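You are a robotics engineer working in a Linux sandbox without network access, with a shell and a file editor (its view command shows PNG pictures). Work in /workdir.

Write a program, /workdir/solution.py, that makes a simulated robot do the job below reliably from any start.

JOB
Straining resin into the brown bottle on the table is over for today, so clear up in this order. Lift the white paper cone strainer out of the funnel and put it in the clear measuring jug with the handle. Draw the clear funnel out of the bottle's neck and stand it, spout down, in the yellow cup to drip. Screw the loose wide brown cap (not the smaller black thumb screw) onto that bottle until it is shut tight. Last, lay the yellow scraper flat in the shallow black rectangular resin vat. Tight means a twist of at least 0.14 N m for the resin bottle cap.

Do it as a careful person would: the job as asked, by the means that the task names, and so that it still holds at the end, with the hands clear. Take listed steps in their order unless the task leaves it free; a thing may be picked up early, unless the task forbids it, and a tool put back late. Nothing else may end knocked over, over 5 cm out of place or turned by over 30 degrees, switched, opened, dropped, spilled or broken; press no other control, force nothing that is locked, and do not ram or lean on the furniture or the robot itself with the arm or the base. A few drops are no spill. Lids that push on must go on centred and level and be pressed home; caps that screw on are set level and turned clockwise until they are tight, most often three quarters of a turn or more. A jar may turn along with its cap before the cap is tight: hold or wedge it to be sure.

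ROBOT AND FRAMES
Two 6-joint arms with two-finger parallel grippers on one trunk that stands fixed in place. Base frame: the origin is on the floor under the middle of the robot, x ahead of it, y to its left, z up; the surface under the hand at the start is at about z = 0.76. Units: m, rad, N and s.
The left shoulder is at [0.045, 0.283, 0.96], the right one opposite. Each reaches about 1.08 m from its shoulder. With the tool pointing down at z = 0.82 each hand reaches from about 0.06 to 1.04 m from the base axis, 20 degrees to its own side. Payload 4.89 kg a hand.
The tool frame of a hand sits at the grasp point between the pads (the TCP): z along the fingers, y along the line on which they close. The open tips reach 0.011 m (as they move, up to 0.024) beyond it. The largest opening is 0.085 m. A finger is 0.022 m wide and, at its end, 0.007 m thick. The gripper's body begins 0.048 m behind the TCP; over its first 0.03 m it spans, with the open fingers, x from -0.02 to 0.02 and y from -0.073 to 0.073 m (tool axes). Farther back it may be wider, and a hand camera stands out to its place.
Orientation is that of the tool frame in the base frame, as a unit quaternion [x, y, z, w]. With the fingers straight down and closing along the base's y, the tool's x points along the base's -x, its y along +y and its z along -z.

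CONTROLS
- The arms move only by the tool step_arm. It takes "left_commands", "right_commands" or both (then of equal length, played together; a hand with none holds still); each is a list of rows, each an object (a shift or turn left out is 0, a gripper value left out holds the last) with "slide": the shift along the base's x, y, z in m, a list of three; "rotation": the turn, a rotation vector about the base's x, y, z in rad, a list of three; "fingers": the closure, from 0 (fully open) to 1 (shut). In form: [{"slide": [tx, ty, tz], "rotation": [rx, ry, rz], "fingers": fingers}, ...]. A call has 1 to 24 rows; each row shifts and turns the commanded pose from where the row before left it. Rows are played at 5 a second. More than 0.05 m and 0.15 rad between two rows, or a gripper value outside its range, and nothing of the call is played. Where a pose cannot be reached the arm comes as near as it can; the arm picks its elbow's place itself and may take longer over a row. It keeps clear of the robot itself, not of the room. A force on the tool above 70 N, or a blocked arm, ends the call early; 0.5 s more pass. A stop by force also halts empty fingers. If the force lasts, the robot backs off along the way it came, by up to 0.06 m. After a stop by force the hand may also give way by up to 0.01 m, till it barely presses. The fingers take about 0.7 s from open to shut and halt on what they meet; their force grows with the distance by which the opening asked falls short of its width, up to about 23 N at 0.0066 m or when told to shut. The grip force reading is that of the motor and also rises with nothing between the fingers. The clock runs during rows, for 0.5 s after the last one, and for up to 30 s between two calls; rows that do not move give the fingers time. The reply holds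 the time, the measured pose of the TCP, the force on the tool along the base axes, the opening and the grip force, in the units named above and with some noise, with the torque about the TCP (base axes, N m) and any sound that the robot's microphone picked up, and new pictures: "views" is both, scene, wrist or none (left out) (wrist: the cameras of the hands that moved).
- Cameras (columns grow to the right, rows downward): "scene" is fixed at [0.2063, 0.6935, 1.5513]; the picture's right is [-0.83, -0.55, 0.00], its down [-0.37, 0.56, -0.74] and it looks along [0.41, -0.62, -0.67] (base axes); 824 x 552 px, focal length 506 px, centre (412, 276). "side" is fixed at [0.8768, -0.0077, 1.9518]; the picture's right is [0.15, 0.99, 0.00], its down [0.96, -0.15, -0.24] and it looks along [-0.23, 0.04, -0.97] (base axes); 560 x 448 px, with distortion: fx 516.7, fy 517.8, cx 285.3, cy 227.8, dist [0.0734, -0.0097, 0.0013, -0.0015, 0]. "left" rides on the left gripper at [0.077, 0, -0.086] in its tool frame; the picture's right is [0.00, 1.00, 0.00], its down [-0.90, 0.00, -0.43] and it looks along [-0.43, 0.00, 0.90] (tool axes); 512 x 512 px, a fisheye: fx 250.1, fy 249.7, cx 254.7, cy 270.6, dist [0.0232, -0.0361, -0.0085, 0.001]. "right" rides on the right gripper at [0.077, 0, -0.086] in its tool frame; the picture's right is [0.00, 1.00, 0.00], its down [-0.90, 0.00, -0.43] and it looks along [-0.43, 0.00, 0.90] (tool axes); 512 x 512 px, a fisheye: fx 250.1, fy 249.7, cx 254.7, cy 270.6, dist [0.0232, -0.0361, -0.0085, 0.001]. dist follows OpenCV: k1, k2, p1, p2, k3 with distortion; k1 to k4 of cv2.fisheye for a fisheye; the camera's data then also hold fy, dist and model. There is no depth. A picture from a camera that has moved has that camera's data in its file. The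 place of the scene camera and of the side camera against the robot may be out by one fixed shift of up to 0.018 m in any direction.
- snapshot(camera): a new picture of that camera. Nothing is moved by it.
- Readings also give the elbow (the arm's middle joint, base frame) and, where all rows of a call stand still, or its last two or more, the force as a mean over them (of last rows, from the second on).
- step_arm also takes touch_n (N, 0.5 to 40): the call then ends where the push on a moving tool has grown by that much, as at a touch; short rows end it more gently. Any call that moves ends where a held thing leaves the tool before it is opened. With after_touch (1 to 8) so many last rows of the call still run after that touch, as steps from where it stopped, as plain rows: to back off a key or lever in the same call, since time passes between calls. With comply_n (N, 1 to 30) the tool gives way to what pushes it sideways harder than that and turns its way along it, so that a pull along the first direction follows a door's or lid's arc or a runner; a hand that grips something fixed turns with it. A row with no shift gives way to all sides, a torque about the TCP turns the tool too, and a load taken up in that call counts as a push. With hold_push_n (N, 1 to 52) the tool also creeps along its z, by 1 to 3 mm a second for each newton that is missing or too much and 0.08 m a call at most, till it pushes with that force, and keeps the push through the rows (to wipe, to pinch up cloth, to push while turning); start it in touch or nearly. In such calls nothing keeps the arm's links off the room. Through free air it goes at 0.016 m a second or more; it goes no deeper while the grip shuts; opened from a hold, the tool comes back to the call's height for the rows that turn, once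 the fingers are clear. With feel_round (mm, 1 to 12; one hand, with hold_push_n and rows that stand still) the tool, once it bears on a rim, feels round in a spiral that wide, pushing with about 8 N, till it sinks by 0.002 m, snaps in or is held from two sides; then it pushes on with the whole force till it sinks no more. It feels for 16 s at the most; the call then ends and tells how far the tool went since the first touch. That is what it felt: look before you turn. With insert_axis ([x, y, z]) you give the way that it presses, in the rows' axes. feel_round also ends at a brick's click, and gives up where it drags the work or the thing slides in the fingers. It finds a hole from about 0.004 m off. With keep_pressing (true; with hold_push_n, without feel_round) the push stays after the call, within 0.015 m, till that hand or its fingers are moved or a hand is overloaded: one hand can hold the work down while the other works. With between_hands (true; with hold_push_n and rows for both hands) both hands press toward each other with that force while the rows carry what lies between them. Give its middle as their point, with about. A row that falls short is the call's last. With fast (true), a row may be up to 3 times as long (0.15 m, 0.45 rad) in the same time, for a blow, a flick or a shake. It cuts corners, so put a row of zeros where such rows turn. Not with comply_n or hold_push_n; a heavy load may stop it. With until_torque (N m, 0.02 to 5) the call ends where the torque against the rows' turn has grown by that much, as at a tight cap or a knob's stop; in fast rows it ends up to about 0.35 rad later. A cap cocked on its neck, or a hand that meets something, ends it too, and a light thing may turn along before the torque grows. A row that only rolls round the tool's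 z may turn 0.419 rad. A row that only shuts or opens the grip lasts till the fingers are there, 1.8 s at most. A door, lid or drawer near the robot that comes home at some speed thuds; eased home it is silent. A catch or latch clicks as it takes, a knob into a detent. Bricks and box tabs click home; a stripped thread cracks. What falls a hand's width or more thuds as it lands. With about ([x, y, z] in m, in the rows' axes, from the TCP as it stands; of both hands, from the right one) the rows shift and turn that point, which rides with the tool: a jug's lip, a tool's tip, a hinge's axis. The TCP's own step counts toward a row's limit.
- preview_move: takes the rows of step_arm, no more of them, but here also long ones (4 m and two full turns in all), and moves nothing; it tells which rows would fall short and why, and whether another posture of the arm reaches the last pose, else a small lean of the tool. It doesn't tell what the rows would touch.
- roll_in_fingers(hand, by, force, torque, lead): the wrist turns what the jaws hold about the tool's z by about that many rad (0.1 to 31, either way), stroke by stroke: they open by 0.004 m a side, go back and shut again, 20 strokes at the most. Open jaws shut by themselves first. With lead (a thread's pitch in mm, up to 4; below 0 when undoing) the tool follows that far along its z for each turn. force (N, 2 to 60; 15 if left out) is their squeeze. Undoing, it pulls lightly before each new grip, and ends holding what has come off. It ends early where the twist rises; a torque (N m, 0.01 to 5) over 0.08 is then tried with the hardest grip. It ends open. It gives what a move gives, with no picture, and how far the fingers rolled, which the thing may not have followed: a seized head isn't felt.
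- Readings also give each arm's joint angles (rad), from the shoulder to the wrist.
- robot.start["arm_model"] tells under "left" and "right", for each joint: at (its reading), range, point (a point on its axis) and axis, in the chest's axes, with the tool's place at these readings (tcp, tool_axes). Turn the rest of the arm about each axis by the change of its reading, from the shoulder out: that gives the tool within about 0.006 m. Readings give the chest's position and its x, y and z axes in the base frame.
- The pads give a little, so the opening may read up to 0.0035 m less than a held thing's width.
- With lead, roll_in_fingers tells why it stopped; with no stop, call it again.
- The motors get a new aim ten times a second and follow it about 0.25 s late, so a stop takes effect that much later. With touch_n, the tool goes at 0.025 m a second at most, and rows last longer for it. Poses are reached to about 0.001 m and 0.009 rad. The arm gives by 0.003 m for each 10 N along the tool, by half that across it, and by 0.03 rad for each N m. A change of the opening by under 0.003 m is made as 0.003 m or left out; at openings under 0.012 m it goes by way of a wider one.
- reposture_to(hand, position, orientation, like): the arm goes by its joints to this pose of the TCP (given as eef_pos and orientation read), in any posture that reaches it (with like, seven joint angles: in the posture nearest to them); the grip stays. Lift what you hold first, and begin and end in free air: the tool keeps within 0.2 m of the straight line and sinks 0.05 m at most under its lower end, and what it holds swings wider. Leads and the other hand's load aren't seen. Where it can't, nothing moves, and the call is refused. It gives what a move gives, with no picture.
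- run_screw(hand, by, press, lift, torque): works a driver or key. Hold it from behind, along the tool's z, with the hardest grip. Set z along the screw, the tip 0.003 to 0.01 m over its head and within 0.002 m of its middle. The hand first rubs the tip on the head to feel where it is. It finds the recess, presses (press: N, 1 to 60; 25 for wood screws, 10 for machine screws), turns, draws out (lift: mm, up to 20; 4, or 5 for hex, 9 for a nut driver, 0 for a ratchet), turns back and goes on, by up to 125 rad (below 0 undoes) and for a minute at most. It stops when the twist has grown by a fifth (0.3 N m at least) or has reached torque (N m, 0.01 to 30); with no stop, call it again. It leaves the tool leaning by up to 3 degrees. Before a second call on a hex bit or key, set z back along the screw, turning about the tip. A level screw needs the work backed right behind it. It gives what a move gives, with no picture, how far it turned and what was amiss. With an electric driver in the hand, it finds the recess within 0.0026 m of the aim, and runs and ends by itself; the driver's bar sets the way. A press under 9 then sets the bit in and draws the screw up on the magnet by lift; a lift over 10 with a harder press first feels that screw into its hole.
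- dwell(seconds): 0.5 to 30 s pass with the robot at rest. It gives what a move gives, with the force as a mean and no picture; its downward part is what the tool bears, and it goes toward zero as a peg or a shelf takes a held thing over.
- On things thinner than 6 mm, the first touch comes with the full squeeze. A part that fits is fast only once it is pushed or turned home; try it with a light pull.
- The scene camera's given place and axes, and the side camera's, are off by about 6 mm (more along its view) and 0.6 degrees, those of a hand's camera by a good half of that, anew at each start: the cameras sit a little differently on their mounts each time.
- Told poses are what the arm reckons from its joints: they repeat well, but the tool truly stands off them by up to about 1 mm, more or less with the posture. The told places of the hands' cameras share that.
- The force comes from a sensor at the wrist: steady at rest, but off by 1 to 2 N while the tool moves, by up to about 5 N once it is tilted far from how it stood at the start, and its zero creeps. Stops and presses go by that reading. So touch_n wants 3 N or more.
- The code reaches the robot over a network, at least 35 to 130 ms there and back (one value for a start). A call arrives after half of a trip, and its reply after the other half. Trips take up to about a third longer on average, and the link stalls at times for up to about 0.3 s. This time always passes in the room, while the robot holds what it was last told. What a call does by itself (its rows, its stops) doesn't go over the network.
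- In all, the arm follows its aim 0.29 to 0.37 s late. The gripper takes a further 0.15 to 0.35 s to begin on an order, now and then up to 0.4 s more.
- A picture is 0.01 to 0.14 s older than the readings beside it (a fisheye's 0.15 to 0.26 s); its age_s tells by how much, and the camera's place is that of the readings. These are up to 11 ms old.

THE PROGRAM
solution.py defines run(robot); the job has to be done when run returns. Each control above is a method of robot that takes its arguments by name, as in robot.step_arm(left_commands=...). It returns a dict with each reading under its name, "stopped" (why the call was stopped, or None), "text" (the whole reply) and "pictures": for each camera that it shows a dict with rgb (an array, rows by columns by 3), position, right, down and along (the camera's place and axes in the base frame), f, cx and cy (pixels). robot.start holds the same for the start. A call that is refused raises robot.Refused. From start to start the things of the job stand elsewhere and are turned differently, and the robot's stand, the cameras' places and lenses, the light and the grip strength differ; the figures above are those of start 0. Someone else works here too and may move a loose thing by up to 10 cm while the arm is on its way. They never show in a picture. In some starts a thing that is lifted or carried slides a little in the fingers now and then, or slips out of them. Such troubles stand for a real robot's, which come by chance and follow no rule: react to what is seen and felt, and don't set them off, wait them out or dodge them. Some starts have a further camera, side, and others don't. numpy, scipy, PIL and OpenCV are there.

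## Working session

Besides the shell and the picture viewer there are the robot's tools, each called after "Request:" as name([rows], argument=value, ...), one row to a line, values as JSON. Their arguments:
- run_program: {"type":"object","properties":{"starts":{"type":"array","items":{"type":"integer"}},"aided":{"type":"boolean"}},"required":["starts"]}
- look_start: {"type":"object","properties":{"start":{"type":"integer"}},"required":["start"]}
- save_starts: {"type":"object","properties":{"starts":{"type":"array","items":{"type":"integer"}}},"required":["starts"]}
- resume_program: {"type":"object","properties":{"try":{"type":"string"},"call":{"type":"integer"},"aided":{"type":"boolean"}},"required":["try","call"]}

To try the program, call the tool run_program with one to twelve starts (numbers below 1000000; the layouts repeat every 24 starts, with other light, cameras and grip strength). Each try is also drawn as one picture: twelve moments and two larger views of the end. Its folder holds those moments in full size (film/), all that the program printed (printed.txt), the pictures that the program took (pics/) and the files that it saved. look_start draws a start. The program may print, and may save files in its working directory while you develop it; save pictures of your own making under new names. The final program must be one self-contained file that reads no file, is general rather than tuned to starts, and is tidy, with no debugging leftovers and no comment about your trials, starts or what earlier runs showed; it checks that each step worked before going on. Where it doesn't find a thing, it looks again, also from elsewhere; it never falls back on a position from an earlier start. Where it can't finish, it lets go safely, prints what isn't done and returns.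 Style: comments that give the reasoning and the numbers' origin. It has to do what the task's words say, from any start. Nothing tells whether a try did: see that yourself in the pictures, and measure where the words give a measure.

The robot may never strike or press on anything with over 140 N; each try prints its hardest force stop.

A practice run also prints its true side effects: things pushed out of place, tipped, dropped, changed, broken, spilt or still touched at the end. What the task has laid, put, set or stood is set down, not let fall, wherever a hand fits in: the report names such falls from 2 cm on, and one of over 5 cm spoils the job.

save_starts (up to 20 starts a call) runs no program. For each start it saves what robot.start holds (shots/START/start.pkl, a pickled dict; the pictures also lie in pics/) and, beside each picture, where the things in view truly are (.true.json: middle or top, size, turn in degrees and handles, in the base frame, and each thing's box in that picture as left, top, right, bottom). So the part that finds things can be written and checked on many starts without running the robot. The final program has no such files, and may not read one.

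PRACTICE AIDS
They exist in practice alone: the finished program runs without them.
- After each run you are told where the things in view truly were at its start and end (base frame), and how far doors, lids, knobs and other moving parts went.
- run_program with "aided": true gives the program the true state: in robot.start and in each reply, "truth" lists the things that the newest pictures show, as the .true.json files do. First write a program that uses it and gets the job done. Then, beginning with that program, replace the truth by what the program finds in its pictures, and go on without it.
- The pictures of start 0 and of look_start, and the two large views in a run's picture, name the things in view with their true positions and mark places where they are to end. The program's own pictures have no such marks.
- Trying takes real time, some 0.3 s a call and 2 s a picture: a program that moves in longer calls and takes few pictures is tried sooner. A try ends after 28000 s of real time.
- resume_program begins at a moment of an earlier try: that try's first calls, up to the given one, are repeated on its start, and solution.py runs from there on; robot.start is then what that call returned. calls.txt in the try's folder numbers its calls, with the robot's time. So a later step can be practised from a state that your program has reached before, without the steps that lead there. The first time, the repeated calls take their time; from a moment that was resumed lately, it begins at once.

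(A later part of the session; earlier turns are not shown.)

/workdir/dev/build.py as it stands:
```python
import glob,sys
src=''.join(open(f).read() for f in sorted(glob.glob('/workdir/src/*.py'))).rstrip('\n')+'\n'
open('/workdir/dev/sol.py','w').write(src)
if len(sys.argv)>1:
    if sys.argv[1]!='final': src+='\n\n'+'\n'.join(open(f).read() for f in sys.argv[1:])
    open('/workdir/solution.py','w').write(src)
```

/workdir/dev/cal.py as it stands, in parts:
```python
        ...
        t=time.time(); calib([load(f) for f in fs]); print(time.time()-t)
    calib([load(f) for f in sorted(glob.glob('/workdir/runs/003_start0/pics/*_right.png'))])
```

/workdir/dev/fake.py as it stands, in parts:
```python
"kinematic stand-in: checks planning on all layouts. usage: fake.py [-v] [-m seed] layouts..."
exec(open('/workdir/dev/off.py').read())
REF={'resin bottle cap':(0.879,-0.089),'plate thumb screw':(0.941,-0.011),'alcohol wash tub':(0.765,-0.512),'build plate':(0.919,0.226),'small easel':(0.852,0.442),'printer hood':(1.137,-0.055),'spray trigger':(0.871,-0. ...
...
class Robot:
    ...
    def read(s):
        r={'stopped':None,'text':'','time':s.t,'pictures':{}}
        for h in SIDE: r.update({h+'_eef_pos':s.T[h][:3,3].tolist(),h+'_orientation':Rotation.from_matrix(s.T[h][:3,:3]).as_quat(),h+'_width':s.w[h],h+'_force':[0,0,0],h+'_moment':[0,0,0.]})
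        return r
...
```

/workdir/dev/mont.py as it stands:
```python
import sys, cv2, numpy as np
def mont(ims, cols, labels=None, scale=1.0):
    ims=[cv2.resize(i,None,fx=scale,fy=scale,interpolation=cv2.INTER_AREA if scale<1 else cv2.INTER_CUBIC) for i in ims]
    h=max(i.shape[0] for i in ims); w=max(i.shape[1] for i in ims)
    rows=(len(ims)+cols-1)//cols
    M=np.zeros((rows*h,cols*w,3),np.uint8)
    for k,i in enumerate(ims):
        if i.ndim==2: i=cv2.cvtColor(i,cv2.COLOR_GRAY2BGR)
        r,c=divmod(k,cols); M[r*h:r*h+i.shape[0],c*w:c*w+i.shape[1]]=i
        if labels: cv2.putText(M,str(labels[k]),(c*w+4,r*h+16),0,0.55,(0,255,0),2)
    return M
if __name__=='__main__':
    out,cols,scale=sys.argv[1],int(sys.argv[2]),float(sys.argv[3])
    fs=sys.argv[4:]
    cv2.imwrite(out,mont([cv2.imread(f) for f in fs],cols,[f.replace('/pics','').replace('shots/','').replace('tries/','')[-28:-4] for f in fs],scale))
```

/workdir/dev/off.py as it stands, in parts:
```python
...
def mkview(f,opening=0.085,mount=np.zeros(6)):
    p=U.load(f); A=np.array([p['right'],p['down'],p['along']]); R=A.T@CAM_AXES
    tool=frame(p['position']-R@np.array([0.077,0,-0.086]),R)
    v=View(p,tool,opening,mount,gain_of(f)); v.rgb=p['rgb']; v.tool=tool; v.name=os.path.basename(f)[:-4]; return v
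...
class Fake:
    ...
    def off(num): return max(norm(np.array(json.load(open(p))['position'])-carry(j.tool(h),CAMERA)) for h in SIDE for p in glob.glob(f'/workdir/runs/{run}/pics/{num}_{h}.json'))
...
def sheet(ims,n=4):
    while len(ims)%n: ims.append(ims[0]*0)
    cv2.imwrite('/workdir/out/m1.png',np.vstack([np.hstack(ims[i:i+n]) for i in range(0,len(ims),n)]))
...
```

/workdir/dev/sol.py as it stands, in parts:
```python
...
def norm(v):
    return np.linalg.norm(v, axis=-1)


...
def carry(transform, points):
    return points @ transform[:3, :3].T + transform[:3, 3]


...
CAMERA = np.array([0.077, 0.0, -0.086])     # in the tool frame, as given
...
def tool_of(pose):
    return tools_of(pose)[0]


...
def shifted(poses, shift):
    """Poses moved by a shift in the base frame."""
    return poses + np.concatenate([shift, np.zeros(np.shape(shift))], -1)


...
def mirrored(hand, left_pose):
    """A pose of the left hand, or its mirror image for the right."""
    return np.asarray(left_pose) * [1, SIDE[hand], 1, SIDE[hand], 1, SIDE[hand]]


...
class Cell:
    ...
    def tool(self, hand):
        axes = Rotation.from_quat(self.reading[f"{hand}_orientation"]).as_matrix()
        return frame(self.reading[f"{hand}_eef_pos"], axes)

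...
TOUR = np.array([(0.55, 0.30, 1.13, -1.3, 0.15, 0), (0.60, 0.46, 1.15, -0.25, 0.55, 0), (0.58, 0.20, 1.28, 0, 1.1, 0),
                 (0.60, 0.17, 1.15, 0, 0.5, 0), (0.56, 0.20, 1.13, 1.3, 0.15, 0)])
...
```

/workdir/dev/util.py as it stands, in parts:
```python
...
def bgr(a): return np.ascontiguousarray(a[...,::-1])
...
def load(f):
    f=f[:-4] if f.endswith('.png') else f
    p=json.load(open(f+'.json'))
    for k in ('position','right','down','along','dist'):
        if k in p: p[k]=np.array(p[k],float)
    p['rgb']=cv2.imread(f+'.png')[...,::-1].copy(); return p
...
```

Request:
run_program(starts=[2028,2029,2030,2031,2032,2033,2034,2035,2036,2037,2038,2039])

```text
start 2028: the program ran to its end; ended at 324 s after 125 calls; force stops 0; side effects: none; picture: runs/038_start2028/film.png
truly, at the start (base frame, m): paint strainer middle [0.708, 0.159, 0.98], turned -148.0 degrees; measuring jug middle [0.727, 0.489, 0.832], turned 76.0 degrees; funnel middle [0.704, 0.157, 0.934], turned -148.0 degrees; plastic beaker top [0.484, -0.055, 0.764], turned -122.0 degrees; grey resin bottle middle [0.708, 0.159, 0.844], turned 170.0 degrees; plastic scraper middle [0.682, -0.015, 0.765], turned 109.0 degrees; vat top [0.579, -0.456, 0.764], turned -63.0 degrees; plastic cup middle [0.484, -0.055, 0.81], turned -122.0 degrees
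truly, at the end (base frame, m): paint strainer middle [0.723, 0.474, 0.891], turned -144.0 degrees; measuring jug middle [0.727, 0.489, 0.832], turned 76.0 degrees; funnel middle [0.482, -0.057, 0.835], turned -134.0 degrees; plastic beaker top [0.484, -0.055, 0.764], turned -122.0 degrees; grey resin bottle middle [0.71, 0.157, 0.844], turned 171.0 degrees; plastic scraper middle [0.58, -0.459, 0.767], turned 117.0 degrees; vat top [0.579, -0.456, 0.764], turned -63.0 degrees; resin vat middle [0.579, -0.456, 0.773], turned -63.0 degrees; wash tub lid middle [0.765, -0.512, 0.852], turned -90.0 degrees
truly, parts that move: spray trigger turns from 0 (shut) to 26 (open) degrees: -0 at the start, -0 to -0 on the way, -0 at the end; easel back leg turns from 0 (shut) to 34 (open) degrees: -0 at the start, -0 to -0 on the way, -0 at the end; left vat clamp turns from 0 (shut) to 90 (open) degrees: 0 at the start, 0 to 0 on the way, 0 at the end; left table drawer slides from 0 (shut) to 330 (open) mm: 0 at the start, 0 to 0 on the way, 0 at the end; printer up button slides from 0 (shut) to 2 (open) mm: -0 at the start, -0 to -0 on the way, -0 at the end; printer home button slides from 0 (shut) to 2 (open) mm: -0 at the start, -0 to -0 on the way, -0 at the end; printer print button slides from 0 (shut) to 2 (open) mm: -0 at the start, -0 to -0 on the way, -0 at the end; middle table drawer slides from 0 (shut) to 330 (open) mm: 0 at the start, 0 to 0 on the way, 0 at the end

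start 2029: the program ran to its end; ended at 317 s after 116 calls; force stops 0; side effects: none; picture: runs/038_start2029/film.png
truly, at the start (base frame, m): paint strainer middle [0.825, 0.113, 0.98], turned 57.0 degrees; measuring jug middle [0.577, 0.398, 0.832], turned 117.0 degrees; funnel middle [0.827, 0.117, 0.934], turned 57.0 degrees; plastic beaker top [0.53, 0.001, 0.764], turned 152.0 degrees; grey resin bottle middle [0.825, 0.113, 0.844], turned 16.0 degrees; plastic scraper middle [0.889, -0.249, 0.765], turned -142.0 degrees; vat top [0.689, -0.229, 0.764], turned -91.0 degrees; plastic cup middle [0.53, 0.001, 0.81], turned 152.0 degrees
truly, at the end (base frame, m): paint strainer middle [0.584, 0.383, 0.891], turned 53.0 degrees; measuring jug middle [0.577, 0.398, 0.832], turned 117.0 degrees; funnel middle [0.53, 0.007, 0.835], turned 58.0 degrees; plastic beaker top [0.53, 0.001, 0.764], turned 152.0 degrees; grey resin bottle middle [0.822, 0.111, 0.844], turned 17.0 degrees; plastic scraper middle [0.689, -0.229, 0.767], turned -91.0 degrees; vat top [0.689, -0.229, 0.764], turned -91.0 degrees
truly, parts that move: spray trigger turns from 0 (shut) to 26 (open) degrees: -0 at the start, -0 to -0 on the way, -0 at the end; easel back leg turns from 0 (shut) to 34 (open) degrees: -0 at the start, -0 to -0 on the way, -0 at the end; left vat clamp turns from 0 (shut) to 90 (open) degrees: 0 at the start, 0 to 0 on the way, 0 at the end; printer clean button slides from 0 (shut) to 2 (open) mm: -0 at the start, -0 to -0 on the way, -0 at the end; printer home button slides from 0 (shut) to 2 (open) mm: -0 at the start, -0 to -0 on the way, -0 at the end; printer print button slides from 0 (shut) to 2 (open) mm: -0 at the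 start, -0 to -0 on the way, -0 at the end; printer power switch slides from 0 (shut) to 9 (open) mm: -0 at the start, -0 to -0 on the way, -0 at the end; lamp swing arm turns from 0 (shut) to 80 (open) degrees: 0 at the start, 0 to 0 on the way, 0 at the end

start 2030: the program ran to its end; ended at 329 s after 138 calls; force stops 0; side effects: none; picture: runs/038_start2030/film.png
truly, at the start (base frame, m): paint strainer middle [0.636, 0.168, 0.98], turned 132.0 degrees; measuring jug middle [0.516, 0.324, 0.832], turned -91.0 degrees; funnel middle [0.633, 0.171, 0.934], turned 132.0 degrees; plastic beaker top [0.453, 0.084, 0.764], turned -43.0 degrees; grey resin bottle middle [0.636, 0.168, 0.844], turned 90.0 degrees; plastic scraper middle [0.655, -0.095, 0.765], turned 41.0 degrees; vat top [0.5, -0.224, 0.764], turned 94.0 degrees; printed plaque middle [0.803, 0.491, 0.844], turned -121.0 degrees; plastic cup middle [0.453, 0.084, 0.81], turned -43.0 degrees; small easel middle [0.802, 0.492, 0.821], turned -121.0 degrees; easel back leg middle [0.836, 0.471, 0.819], turned to -0.0 degrees (shut 0.0, open 34.0)
truly, at the end (base frame, m): paint strainer middle [0.514, 0.338, 0.891], turned 142.0 degrees; measuring jug middle [0.516, 0.324, 0.832], turned -91.0 degrees; funnel middle [0.45, 0.087, 0.835], turned 113.0 degrees; plastic beaker top [0.453, 0.084, 0.764], turned -43.0 degrees; grey resin bottle middle [0.637, 0.168, 0.844], turned 87.0 degrees; plastic scraper middle [0.5, -0.225, 0.767], turned 93.0 degrees; vat top [0.5, -0.224, 0.764], turned 94.0 degrees; resin bottle cap middle [0.637, 0.168, 0.921], turned -179.0 degrees; wash tub lid middle [0.715, -0.462, 0.852], turned -90.0 degrees; resin vat middle [0.5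, -0.224, 0.773], turned 94.0 degrees; spray trigger middle [0.821, -0.416, 0.924], turned to -0.0 degrees (shut 0.0, open 26.0)
truly, parts that move: easel back leg turns from 0 (shut) to 34 (open) degrees: -0 at the start, -0 to -0 on the way, -0 at the end; spray trigger turns from 0 (shut) to 26 (open) degrees: -0 at the start, -0 to -0 on the way, -0 at the end; lamp swing arm turns from 0 (shut) to 80 (open) degrees: 0 at the start, 0 to 0 on the way, 0 at the end; middle table drawer slides from 0 (shut) to 330 (open) mm: 0 at the start, 0 to 0 on the way, 0 at the end; printer power switch slides from 0 (shut) to 9 (open) mm: -0 at the start, -0 to -0 on the way, -0 at the end; right vat clamp turns from 0 (shut) to 90 (open) degrees: 0 at the start, 0 to 0 on the way, 0 at the end; printer print button slides from 0 (shut) to 2 (open) mm: -0 at the start, -0 to -0 on the way, -0 at the end; printer clean button slides from 0 (shut) to 2 (open) mm: -0 at the start, -0 to -0 on the way, -0 at the end

start 2031: the program ran to its end; ended at 327 s after 120 calls; force stops 0; side effects: none; picture: runs/038_start2031/film.png
truly, at the start (base frame, m): paint strainer middle [0.749, 0.072, 0.98], turned -48.0 degrees; measuring jug middle [0.623, 0.483, 0.832], turned 89.0 degrees; funnel middle [0.752, 0.069, 0.934], turned -48.0 degrees; plastic beaker top [0.581, -0.15, 0.764], turned -51.0 degrees; grey resin bottle middle [0.749, 0.072, 0.844], turned -90.0 degrees; plastic scraper middle [0.747, -0.086, 0.765], turned -144.0 degrees; vat top [0.968, -0.318, 0.764], turned -178.0 degrees; plastic cup middle [0.581, -0.15, 0.81], turned -51.0 degrees
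truly, at the end (base frame, m): paint strainer middle [0.621, 0.47, 0.889], turned -74.0 degrees; measuring jug middle [0.623, 0.483, 0.832], turned 89.0 degrees; funnel middle [0.584, -0.151, 0.835], turned -56.0 degrees; plastic beaker top [0.581, -0.15, 0.764], turned -51.0 degrees; grey resin bottle middle [0.745, 0.072, 0.844], turned -90.0 degrees; plastic scraper middle [0.97, -0.318, 0.767], turned 2.0 degrees; vat top [0.968, -0.318, 0.764], turned -178.0 degrees
truly, parts that move: spray trigger turns from 0 (shut) to 26 (open) degrees: -0 at the start, -0 to -0 on the way, -0 at the end; middle table drawer slides from 0 (shut) to 330 (open) mm: 0 at the start, 0 to 0 on the way, 0 at the end; lamp swing arm turns from 0 (shut) to 80 (open) degrees: 0 at the start, 0 to 0 on the way, 0 at the end; easel back leg turns from 0 (shut) to 34 (open) degrees: -0 at the start, -0 to -0 on the way, -0 at the end; left table drawer slides from 0 (shut) to 330 (open) mm: 0 at the start, 0 to 0 on the way, 0 at the end; printer up button slides from 0 (shut) to 2 (open) mm: -0 at the start, -0 to -0 on the way, -0 at the end; printer home button slides from 0 (shut) to 2 (open) mm: -0 at the start, -0 to -0 on the way, -0 at the end; printer print button slides from 0 (shut) to 2 (open) mm: -0 at the start, -0 to -0 on the way, -0 at the end

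start 2032: the program ran to its end; ended at 344 s after 123 calls; force stops 0; side effects: none; picture: runs/038_start2032/film.png
truly, at the start (base frame, m): paint strainer middle [0.901, 0.024, 0.98], turned -41.0 degrees; measuring jug middle [0.609, 0.223, 0.832], turned -145.0 degrees; funnel middle [0.904, 0.021, 0.934], turned -41.0 degrees; plastic beaker top [0.705, -0.184, 0.764], turned 5.0 degrees; grey resin bottle middle [0.901, 0.024, 0.844], turned -82.0 degrees; plastic scraper middle [1.008, -0.304, 0.765], turned -39.0 degrees; vat top [0.654, -0.431, 0.764], turned 80.0 degrees
truly, at the end (base frame, m): paint strainer middle [0.623, 0.233, 0.891], turned -40.0 degrees; measuring jug middle [0.609, 0.223, 0.832], turned -145.0 degrees; funnel middle [0.707, -0.187, 0.835], turned -22.0 degrees; plastic beaker top [0.705, -0.184, 0.764], turned 5.0 degrees; grey resin bottle middle [0.899, 0.02, 0.844], turned -86.0 degrees; plastic scraper middle [0.654, -0.433, 0.767], turned -100.0 degrees; vat top [0.654, -0.431, 0.764], turned 80.0 degrees; resin vat middle [0.654, -0.431, 0.773], turned 80.0 degrees
truly, parts that move: spray trigger turns from 0 (shut) to 26 (open) degrees: -0 at the start, -0 to -0 on the way, -0 at the end; lamp swing arm turns from 0 (shut) to 80 (open) degrees: 0 at the start, 0 to 0 on the way, 0 at the end; right vat clamp turns from 0 (shut) to 90 (open) degrees: 0 at the start, 0 to 0 on the way, 0 at the end; printer power switch slides from 0 (shut) to 9 (open) mm: -0 at the start, -0 to -0 on the way, -0 at the end; printer print button slides from 0 (shut) to 2 (open) mm: -0 at the start, -0 to -0 on the way, -0 at the end; printer clean button slides from 0 (shut) to 2 (open) mm: -0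 at the start, -0 to -0 on the way, -0 at the end; printer carriage slides from -88 (shut) to 55 (open) mm: -0 at the start, -0 to -0 on the way, -0 at the end; left table drawer slides from 0 (shut) to 330 (open) mm: 0 at the start, 0 to 0 on the way, 0 at the end

start 2033: the program ran to its end; ended at 346 s after 136 calls; force stops 0; side effects: none; picture: runs/038_start2033/film.png
truly, at the start (base frame, m): paint strainer middle [0.733, 0.066, 0.98], turned 167.0 degrees; measuring jug middle [0.636, 0.433, 0.832], turned 55.0 degrees; funnel middle [0.729, 0.067, 0.934], turned 167.0 degrees; plastic beaker top [0.524, -0.347, 0.764], turned 34.0 degrees; grey resin bottle middle [0.733, 0.066, 0.844], turned 126.0 degrees; plastic scraper middle [0.744, -0.192, 0.765], turned -71.0 degrees; vat top [0.856, -0.372, 0.764], turned -31.0 degrees; plastic cup middle [0.524, -0.347, 0.81], turned 34.0 degrees; printed plaque middle [0.853, 0.391, 0.844], turned -121.0 degrees
truly, at the end (base frame, m): paint strainer middle [0.627, 0.421, 0.891], turned 162.0 degrees; measuring jug middle [0.636, 0.433, 0.832], turned 55.0 degrees; funnel middle [0.519, -0.344, 0.835], turned 167.0 degrees; plastic beaker top [0.524, -0.347, 0.764], turned 34.0 degrees; grey resin bottle middle [0.734, 0.069, 0.844], turned 126.0 degrees; plastic scraper middle [0.859, -0.373, 0.767], turned -31.0 degrees; vat top [0.856, -0.372, 0.764], turned -31.0 degrees; plastic cup middle [0.524, -0.347, 0.81], turned 34.0 degrees
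truly, parts that move: spray trigger turns from 0 (shut) to 26 (open) degrees: -0 at the start, -0 to -0 on the way, -0 at the end; easel back leg turns from 0 (shut) to 34 (open) degrees: -0 at the start, -0 to -0 on the way, -0 at the end; left vat clamp turns from 0 (shut) to 90 (open) degrees: 0 at the start, 0 to 0 on the way, 0 at the end; printer carriage slides from -88 (shut) to 55 (open) mm: -0 at the start, -0 to -0 on the way, -0 at the end; printer home button slides from 0 (shut) to 2 (open) mm: -0 at the start, -0 to -0 on the way, -0 at the end; printer clean button slides from 0 (shut) to 2 (open) mm: -0 at the start, -0 to -0 on the way, -0 at the end; printer print button slides from 0 (shut) to 2 (open) mm: -0 at the start, -0 to -0 on the way, -0 at the end; right vat clamp turns from 0 (shut) to 90 (open) degrees: 0 at the start, 0 to 0 on the way, 0 at the end

start 2034: the program ran to its end; ended at 339 s after 127 calls; force stops 0; side effects: none; picture: runs/038_start2034/film.png
truly, at the start (base frame, m): paint strainer middle [0.842, 0.046, 0.98], turned -106.0 degrees; measuring jug middle [0.519, 0.499, 0.832], turned -80.0 degrees; funnel middle [0.841, 0.042, 0.934], turned -106.0 degrees; plastic beaker top [0.474, -0.14, 0.764], turned 139.0 degrees; grey resin bottle middle [0.842, 0.046, 0.844], turned -147.0 degrees; plastic scraper middle [0.745, -0.015, 0.765], turned -88.0 degrees; vat top [0.868, -0.266, 0.764], turned -57.0 degrees; plastic cup middle [0.474, -0.14, 0.81], turned 139.0 degrees
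truly, at the end (base frame, m): paint strainer middle [0.516, 0.515, 0.89], turned -112.0 degrees; measuring jug middle [0.519, 0.499, 0.832], turned -80.0 degrees; funnel middle [0.471, -0.144, 0.835], turned -104.0 degrees; plastic beaker top [0.474, -0.14, 0.764], turned 139.0 degrees; grey resin bottle middle [0.842, 0.047, 0.844], turned -151.0 degrees; plastic scraper middle [0.868, -0.266, 0.767], turned 124.0 degrees; vat top [0.868, -0.266, 0.764], turned -57.0 degrees; wash tub lid middle [0.765, -0.512, 0.852], turned -90.0 degrees
truly, parts that move: spray trigger turns from 0 (shut) to 26 (open) degrees: -0 at the start, -0 to -0 on the way, -0 at the end; easel back leg turns from 0 (shut) to 34 (open) degrees: -0 at the start, -0 to -0 on the way, -0 at the end; right vat clamp turns from 0 (shut) to 90 (open) degrees: 0 at the start, 0 to 0 on the way, 0 at the end; printer carriage slides from -88 (shut) to 55 (open) mm: -0 at the start, -0 to -0 on the way, -0 at the end; left vat clamp turns from 0 (shut) to 90 (open) degrees: 0 at the start, 0 to 0 on the way, 0 at the end; printer print button slides from 0 (shut) to 2 (open) mm: -0 at the start, -0 to -0 on the way, -0 at the end; printer clean button slides from 0 (shut) to 2 (open) mm: -0 at the start, -0 to -0 on the way, -0 at the end; printer power switch slides from 0 (shut) to 9 (open) mm: -0 at the start, -0 to -0 on the way, -0 at the end

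start 2035: the program ran to its end; ended at 337 s after 126 calls; force stops 0; side effects: none; picture: runs/038_start2035/film.png
truly, at the start (base frame, m): paint strainer middle [0.772, -0.121, 0.98], turned 12.0 degrees; measuring jug middle [0.589, 0.526, 0.832], turned 94.0 degrees; funnel middle [0.776, -0.12, 0.934], turned 12.0 degrees; plastic beaker top [0.501, -0.257, 0.764], turned -13.0 degrees; grey resin bottle middle [0.772, -0.121, 0.844], turned -29.0 degrees; plastic scraper middle [0.596, 0.132, 0.765], turned 163.0 degrees; vat top [0.84, -0.284, 0.764], turned 5.0 degrees; spray trigger middle [0.871, -0.466, 0.924], turned to -0.0 degrees (shut 0.0, open 26.0); plastic cup middle [0.501, -0.257, 0.81], turned -13.0 degrees; wash tub lid middle [0.765, -0.512, 0.852], turned -90.0 degrees
truly, at the end (base frame, m): paint strainer middle [0.588, 0.509, 0.891], turned 21.0 degrees; measuring jug middle [0.589, 0.526, 0.832], turned 94.0 degrees; funnel middle [0.505, -0.258, 0.835], turned 15.0 degrees; plastic beaker top [0.501, -0.257, 0.764], turned -13.0 degrees; grey resin bottle middle [0.773, -0.121, 0.844], turned -28.0 degrees; plastic scraper middle [0.841, -0.284, 0.767], turned -175.0 degrees; vat top [0.84, -0.284, 0.764], turned 5.0 degrees; plastic cup middle [0.501, -0.257, 0.81], turned -13.0 degrees; wash tub lid middle [0.765, -0.512, 0.852], turned -90.0 degrees
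truly, parts that move: spray trigger turns from 0 (shut) to 26 (open) degrees: -0 at the start, -0 to -0 on the way, -0 at the end; easel back leg turns from 0 (shut) to 34 (open) degrees: -0 at the start, -0 to -0 on the way, -0 at the end; lamp swing arm turns from 0 (shut) to 80 (open) degrees: 0 at the start, 0 to 0 on the way, 0 at the end; right vat clamp turns from 0 (shut) to 90 (open) degrees: 0 at the start, 0 to 0 on the way, 0 at the end; printer power switch slides from 0 (shut) to 9 (open) mm: -0 at the start, -0 to -0 on the way, -0 at the end; middle table drawer slides from 0 (shut) to 330 (open) mm: 0 at the start, 0 to 0 on the way, 0 at the end; printer print button slides from 0 (shut) to 2 (open) mm: -0 at the start, -0 to -0 on the way, -0 at the end; printer clean button slides from 0 (shut) to 2 (open) mm: -0 at the start, -0 to -0 on the way, -0 at the end

start 2036: the program ran to its end; ended at 306 s after 116 calls; force stops 0; side effects: none; picture: runs/038_start2036/film.png
truly, at the start (base frame, m): paint strainer middle [0.701, 0.097, 0.98], turned 49.0 degrees; measuring jug middle [0.669, 0.422, 0.832], turned 9.0 degrees; funnel middle [0.704, 0.1, 0.934], turned 49.0 degrees; plastic beaker top [0.585, 0.065, 0.764], turned 53.0 degrees; grey resin bottle middle [0.701, 0.097, 0.844], turned 7.0 degrees; plastic scraper middle [0.795, -0.017, 0.765], turned 79.0 degrees; vat top [0.72, -0.331, 0.764], turned -179.0 degrees
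truly, at the end (base frame, m): paint strainer middle [0.654, 0.42, 0.89], turned 51.0 degrees; measuring jug middle [0.669, 0.422, 0.832], turned 9.0 degrees; funnel middle [0.587, 0.065, 0.835], turned 46.0 degrees; plastic beaker top [0.585, 0.065, 0.764], turned 53.0 degrees; grey resin bottle middle [0.702, 0.095, 0.844], turned 8.0 degrees; plastic scraper middle [0.72, -0.331, 0.767], turned 1.0 degrees; vat top [0.72, -0.331, 0.764], turned -179.0 degrees
truly, parts that move: spray trigger turns from 0 (shut) to 26 (open) degrees: -0 at the start, -0 to -0 on the way, -0 at the end; easel back leg turns from 0 (shut) to 34 (open) degrees: -0 at the start, -0 to -0 on the way, -0 at the end; left vat clamp turns from 0 (shut) to 90 (open) degrees: 0 at the start, 0 to 0 on the way, 0 at the end; printer up button slides from 0 (shut) to 2 (open) mm: -0 at the start, -0 to -0 on the way, -0 at the end; printer home button slides from 0 (shut) to 2 (open) mm: -0 at the start, -0 to -0 on the way, -0 at the end; printer clean button slides from 0 (shut) to 2 (open) mm: -0 at the start, -0 to -0 on the way, -0 at the end; printer print button slides from 0 (shut) to 2 (open) mm: -0 at the start, -0 to -0 on the way, -0 at the end; printer power switch slides from 0 (shut) to 9 (open) mm: -0 at the start, -0 to -0 on the way, -0 at the end

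start 2037: the program ran to its end; ended at 323 s after 116 calls; force stops 0; side effects: none; picture: runs/038_start2037/film.png
truly, at the start (base frame, m): paint strainer middle [0.71, -0.075, 0.98], turned 141.0 degrees; measuring jug middle [0.696, 0.25, 0.832], turned 99.0 degrees; funnel middle [0.707, -0.072, 0.934], turned 141.0 degrees; plastic beaker top [0.543, -0.044, 0.764], turned -5.0 degrees; grey resin bottle middle [0.71, -0.075, 0.844], turned 99.0 degrees; plastic scraper middle [0.923, -0.353, 0.765], turned -89.0 degrees; vat top [0.682, -0.413, 0.764], turned 4.0 degrees; plastic cup middle [0.543, -0.044, 0.81], turned -5.0 degrees
truly, at the end (base frame, m): paint strainer middle [0.697, 0.238, 0.89], turned 144.0 degrees; measuring jug middle [0.696, 0.25, 0.832], turned 99.0 degrees; funnel middle [0.54, -0.045, 0.835], turned 147.0 degrees; plastic beaker top [0.543, -0.044, 0.764], turned -5.0 degrees; grey resin bottle middle [0.71, -0.074, 0.844], turned 100.0 degrees; plastic scraper middle [0.683, -0.414, 0.767], turned 4.0 degrees; vat top [0.682, -0.413, 0.764], turned 4.0 degrees
truly, parts that move: spray trigger turns from 0 (shut) to 26 (open) degrees: -0 at the start, -0 to -0 on the way, -0 at the end; right vat clamp turns from 0 (shut) to 90 (open) degrees: 0 at the start, 0 to 0 on the way, 0 at the end; printer print button slides from 0 (shut) to 2 (open) mm: -0 at the start, -0 to -0 on the way, -0 at the end; printer power switch slides from 0 (shut) to 9 (open) mm: -0 at the start, -0 to -0 on the way, -0 at the end; printer clean button slides from 0 (shut) to 2 (open) mm: -0 at the start, -0 to -0 on the way, -0 at the end; middle table drawer slides from 0 (shut) to 330 (open) mm: 0 at the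 start, 0 to 0 on the way, 0 at the end; easel back leg turns from 0 (shut) to 34 (open) degrees: -0 at the start, -0 to -0 on the way, -0 at the end; left table drawer slides from 0 (shut) to 330 (open) mm: 0 at the start, 0 to 0 on the way, 0 at the end

start 2038: the program ran to its end; ended at 327 s after 125 calls; force stops 0; side effects: none; picture: runs/038_start2038/film.png
truly, at the start (base frame, m): paint strainer middle [0.761, 0.063, 0.98], turned 56.0 degrees; measuring jug middle [0.482, 0.23, 0.832], turned 179.0 degrees; funnel middle [0.764, 0.067, 0.934], turned 56.0 degrees; plastic beaker top [0.457, -0.052, 0.764], turned 95.0 degrees; grey resin bottle middle [0.761, 0.063, 0.844], turned 14.0 degrees; plastic scraper middle [0.647, -0.089, 0.765], turned -54.0 degrees; vat top [0.52, -0.4, 0.764], turned -12.0 degrees; plastic cup middle [0.457, -0.052, 0.81], turned 95.0 degrees; resin vat middle [0.52, -0.4, 0.773], turned -12.0 degrees
truly, at the end (base frame, m): paint strainer middle [0.497, 0.231, 0.891], turned 56.0 degrees; measuring jug middle [0.482, 0.23, 0.832], turned 179.0 degrees; funnel middle [0.457, -0.047, 0.835], turned 49.0 degrees; plastic beaker top [0.457, -0.052, 0.764], turned 95.0 degrees; grey resin bottle middle [0.76, 0.061, 0.844], turned 15.0 degrees; plastic scraper middle [0.52, -0.4, 0.767], turned -12.0 degrees; vat top [0.52, -0.4, 0.764], turned -12.0 degrees; resin vat middle [0.52, -0.4, 0.773], turned -12.0 degrees; wash tub lid middle [0.715, -0.512, 0.852], turned -90.0 degrees; spray trigger middle [0.821, -0.466, 0.924], turned to -0.0 degrees (shut 0.0, open 26.0)
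truly, parts that move: spray trigger turns from 0 (shut) to 26 (open) degrees: -0 at the start, -0 to -0 on the way, -0 at the end; easel back leg turns from 0 (shut) to 34 (open) degrees: -0 at the start, -0 to -0 on the way, -0 at the end; lamp swing arm turns from 0 (shut) to 80 (open) degrees: 0 at the start, 0 to 0 on the way, 0 at the end; left vat clamp turns from 0 (shut) to 90 (open) degrees: 0 at the start, 0 to 0 on the way, 0 at the end; printer carriage slides from -88 (shut) to 55 (open) mm: -0 at the start, -0 to -0 on the way, -0 at the end; right vat clamp turns from 0 (shut) to 90 (open) degrees: 0 at the start, 0 to 0 on the way, 0 at the end; printer clean button slides from 0 (shut) to 2 (open) mm: -0 at the start, -0 to -0 on the way, -0 at the end; printer power switch slides from 0 (shut) to 9 (open) mm: -0 at the start, -0 to -0 on the way, -0 at the end

start 2039: the program ran to its end; ended at 308 s after 115 calls; force stops 0; side effects: none; picture: runs/038_start2039/film.png
truly, at the start (base frame, m): paint strainer middle [0.784, 0.08, 0.98], turned -20.0 degrees; measuring jug middle [0.526, 0.453, 0.832], turned -19.0 degrees; funnel middle [0.788, 0.078, 0.934], turned -20.0 degrees; plastic beaker top [0.563, 0.148, 0.764], turned -153.0 degrees; grey resin bottle middle [0.784, 0.08, 0.844], turned -62.0 degrees; plastic scraper middle [0.787, -0.108, 0.765], turned -7.0 degrees; vat top [0.827, -0.257, 0.764], turned 157.0 degrees; plastic cup middle [0.563, 0.148, 0.81], turned -153.0 degrees; printed plaque middle [0.853, 0.491, 0.844], turned -121.0 degrees; small easel middle [0.852, 0.492, 0.821], turned -121.0 degrees; easel back leg middle [0.886, 0.471, 0.819], turned to -0.0 degrees (shut 0.0, open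 34.0)
truly, at the end (base frame, m): paint strainer middle [0.51, 0.459, 0.888], turned -17.0 degrees; measuring jug middle [0.526, 0.453, 0.832], turned -19.0 degrees; funnel middle [0.566, 0.149, 0.835], turned -22.0 degrees; plastic beaker top [0.563, 0.148, 0.764], turned -153.0 degrees; grey resin bottle middle [0.78, 0.078, 0.844], turned -62.0 degrees; plastic scraper middle [0.828, -0.258, 0.767], turned -23.0 degrees; vat top [0.827, -0.257, 0.764], turned 157.0 degrees; wash tub lid middle [0.765, -0.462, 0.852], turned -90.0 degrees
truly, parts that move: easel back leg turns from 0 (shut) to 34 (open) degrees: -0 at the start, -0 to -0 on the way, -0 at the end; spray trigger turns from 0 (shut) to 26 (open) degrees: -0 at the start, -0 to -0 on the way, -0 at the end; printer carriage slides from -88 (shut) to 55 (open) mm: -0 at the start, -0 to -0 on the way, -0 at the end; right vat clamp turns from 0 (shut) to 90 (open) degrees: 0 at the start, 0 to 0 on the way, 0 at the end; left vat clamp turns from 0 (shut) to 90 (open) degrees: 0 at the start, 0 to 0 on the way, 0 at the end; printer clean button slides from 0 (shut) to 2 (open) mm: -0 at the start, -0 to -0 on the way, -0 at the end; printer print button slides from 0 (shut) to 2 (open) mm: -0 at the start, -0 to -0 on the way, -0 at the end; printer home button slides from 0 (shut) to 2 (open) mm: -0 at the start, -0 to -0 on the way, -0 at the end
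```

```bash
cd /workdir && cat > /tmp/a.py <<'EOF'
exec(open('/workdir/dev/off.py').read())
ims=[]
for r in sorted(glob.glob('runs/036_*')+glob.glob('runs/038_*')):
    F=sorted(glob.glob(r+'/pics/*_left.png')+glob.glob(r+'/pics/*_right.png'))
    P=[(os.path.basename(f)[:-4],np.array(json.load(open(f[:-4]+'.json'))['position'])) for f in F]
    tours=[n for n,p in P if any(norm(p-carry(tool_of(mirrored(n.split('_')[1],shifted(TOUR[2],np.array([0,w,0])))),CAMERA))<0.01 for w in (0,0.07,0.14))]
    calls=open(r+'/calls.txt').read()
    print(r[5:],'tours',sorted({t[:3] for t in tours})[1:],'roll',calls.count('roll_in'),'dwell',calls.count('dwell'),'printed',repr(open(r+'/printed.txt').read()[:60]))
    if '038' in r[:9]:
        im=cv2.imread(sorted(glob.glob(r+'/film/*.png'))[-1]); s=im.shape
        im=cv2.resize(im[int(s[0]*.08):int(s[0]*.95),int(s[1]*.2):int(s[1]*.85)],(420,380),interpolation=cv2.INTER_AREA); im=(255*(im/255)**0.75).astype(np.uint8); cv2.putText(im,r[-4:],(4,18),0,0.6,(0,255,255),2); ims.append(im)
sheet(ims,4)
EOF
python /tmp/a.py
```

```text
036_start2016 tours ['141', '160', '179'] roll 1 dwell 2 printed ''
036_start2017 tours ['164'] roll 1 dwell 1 printed ''
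036_start2018 tours [] roll 1 dwell 1 printed ''
036_start2019 tours [] roll 1 dwell 1 printed ''
036_start2020 tours [] roll 1 dwell 1 printed ''
036_start2021 tours [] roll 1 dwell 1 printed ''
036_start2022 tours [] roll 1 dwell 2 printed ''
036_start2023 tours ['141'] roll 1 dwell 1 printed ''
036_start2024 tours [] roll 1 dwell 1 printed ''
036_start2025 tours ['137'] roll 1 dwell 1 printed ''
036_start2026 tours [] roll 1 dwell 2 printed ''
036_start2027 tours ['031'] roll 1 dwell 11 printed ''
038_start2028 tours [] roll 1 dwell 1 printed ''
038_start2029 tours [] roll 1 dwell 1 printed ''
038_start2030 tours [] roll 1 dwell 1 printed ''
038_start2031 tours [] roll 1 dwell 1 printed ''
038_start2032 tours [] roll 1 dwell 2 printed ''
038_start2033 tours [] roll 1 dwell 2 printed ''
038_start2034 tours [] roll 1 dwell 2 printed ''
038_start2035 tours [] roll 1 dwell 1 printed ''
038_start2036 tours [] roll 1 dwell 1 printed ''
038_start2037 tours [] roll 1 dwell 1 printed ''
038_start2038 tours [] roll 1 dwell 2 printed ''
038_start2039 tours [] roll 1 dwell 1 printed ''
```

View /workdir/out/m1.png

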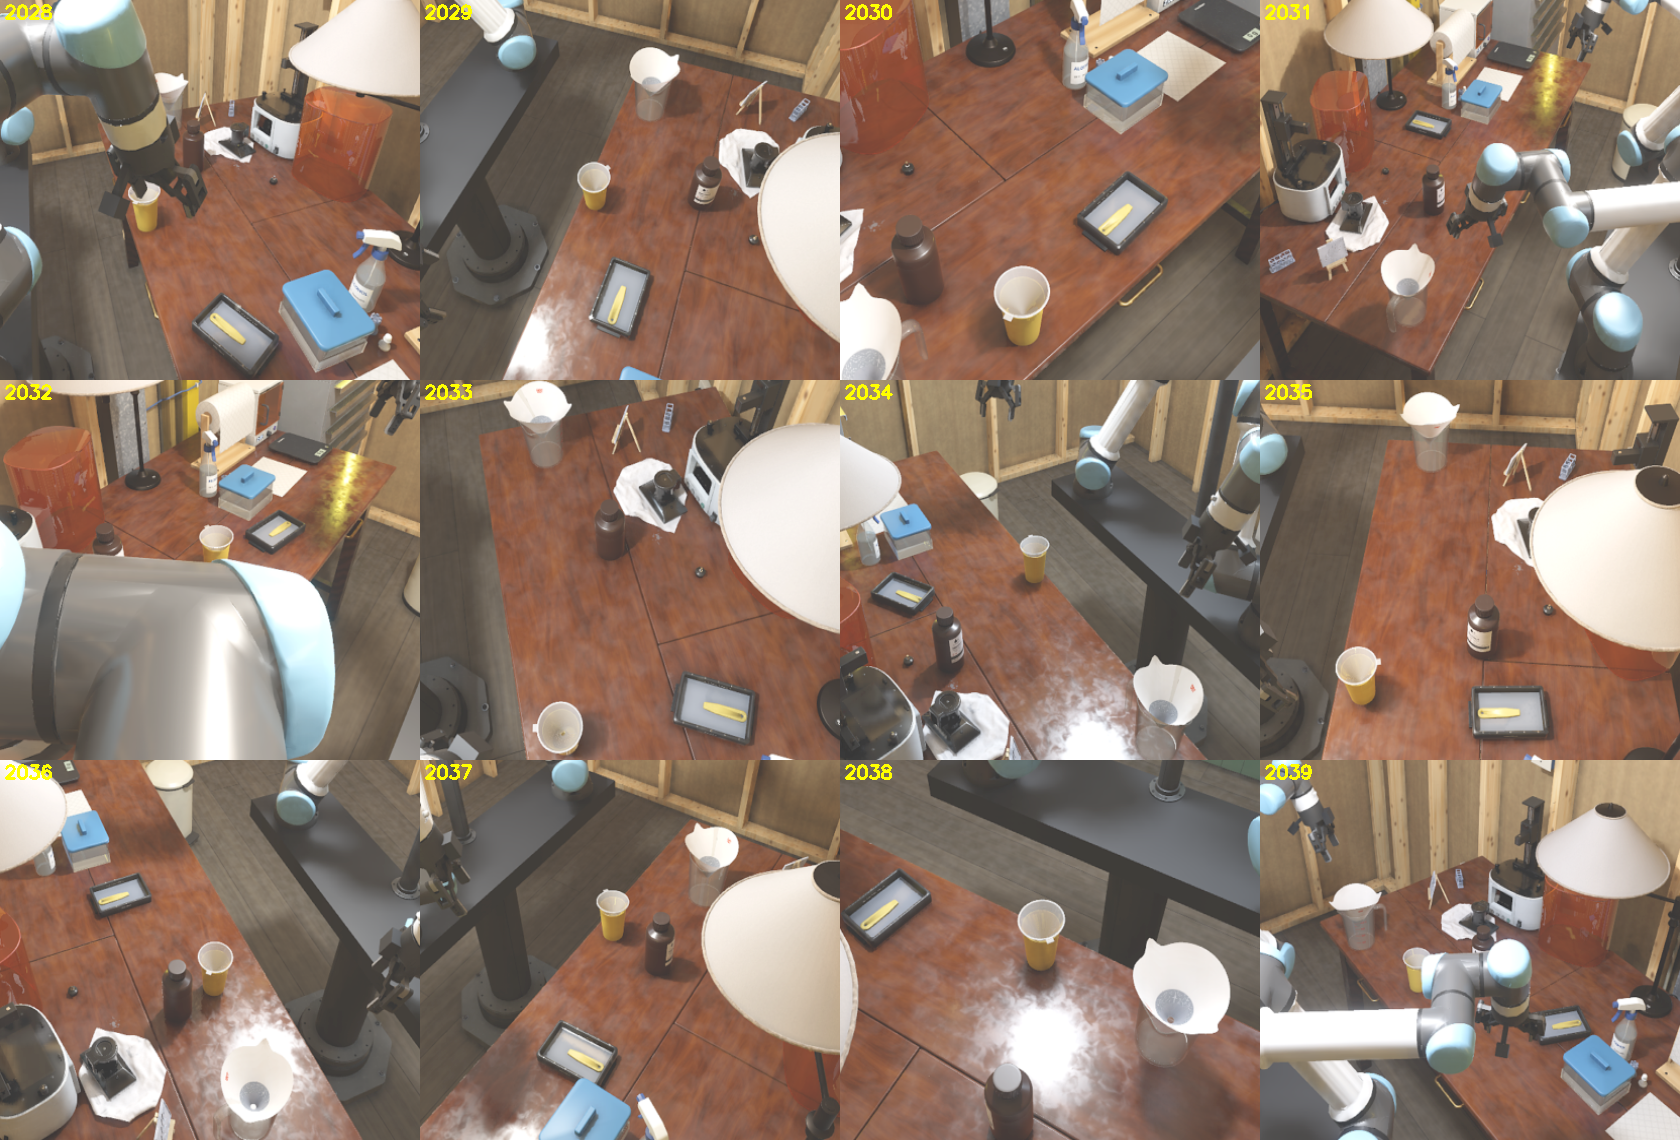

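```bash
cd /workdir && cat > /tmp/a.py <<'EOF'
exec(open('/workdir/dev/off.py').read())
ims=[]
for r,lo,hi,c in (('036_start2016',124,200,[0.64,-0.05,0.77]),):
    for f in sorted(glob.glob(f'runs/{r}/pics/*_right.png')):
        n=int(os.path.basename(f)[:3])
        if not lo<=n<=hi: continue
        v=mkview(f); im=cv2.resize(U.bgr(v.rgb),(200,200),interpolation=cv2.INTER_AREA); cv2.putText(im,f'{n} '+str(v.tool[:3,3].round(2)),(2,12),0,0.42,(0,255,255),1); ims.append(im)
sheet(ims,8)
EOF
python /tmp/a.py
```

```text
(no output)
```

View /workdir/out/m1.png

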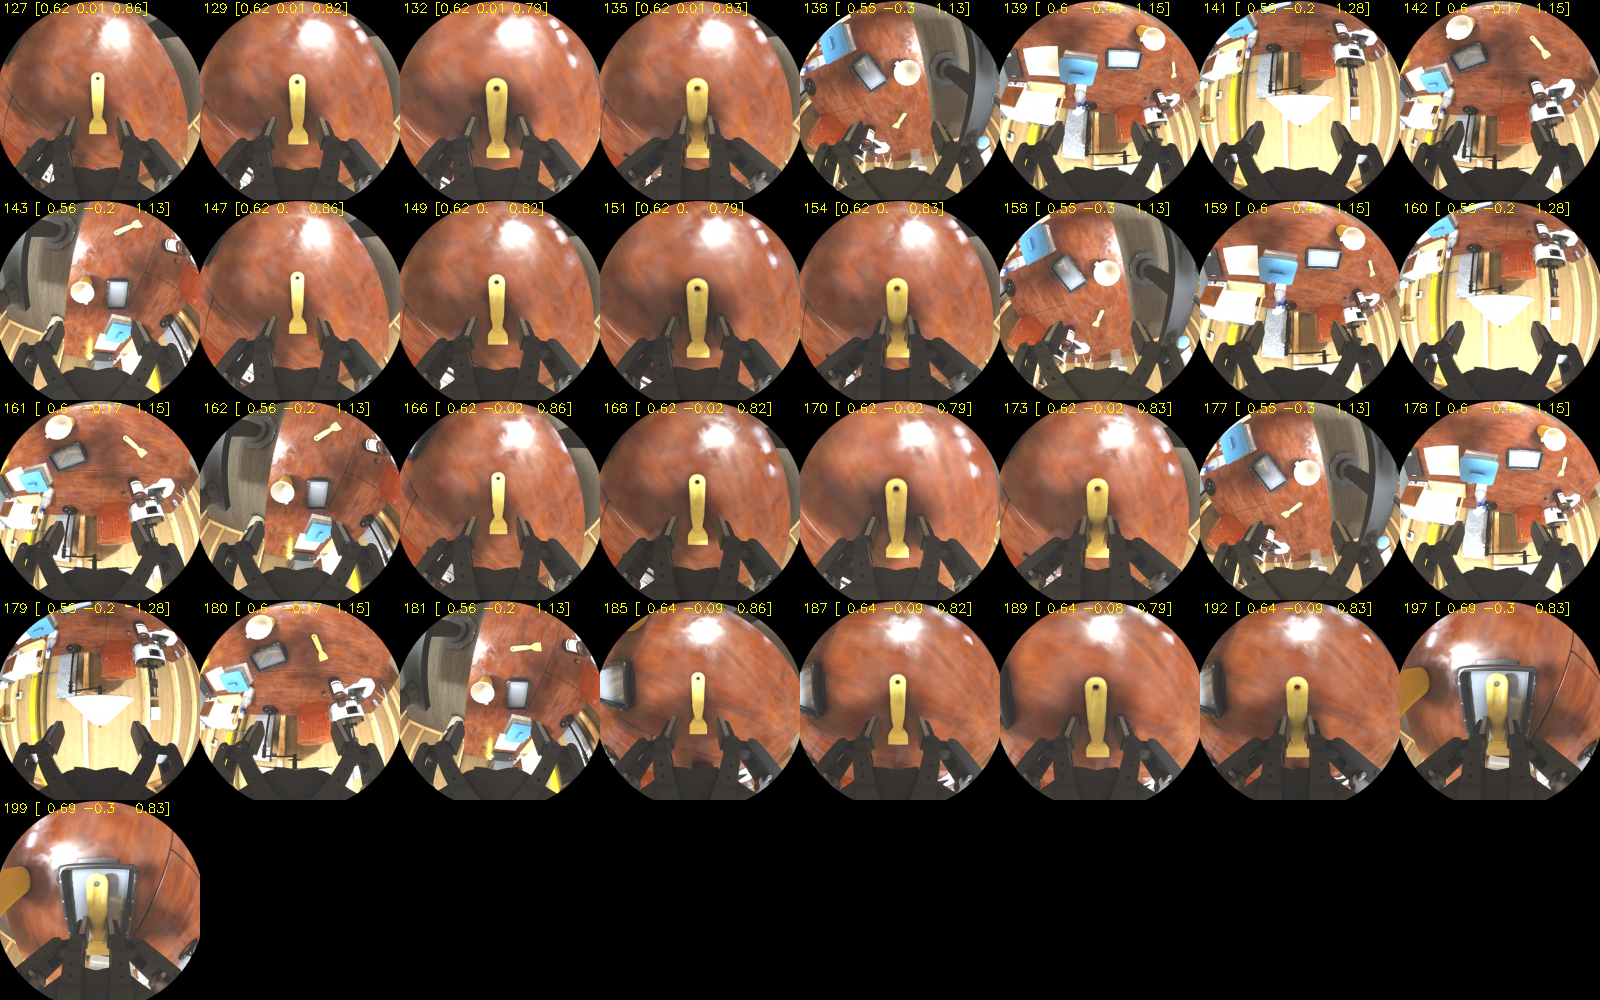

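```bash
cd /workdir && cmp solution.py /tmp/final_v2.py && echo same; wc solution.py; grep -n "open(\|pickle\|truth\|np.load\|imwrite\|imread" solution.py; ls
```

```text
same
 1779 11796 95686 solution.py
dev
out
pics
runs
shots
solution.py
src
start0
```

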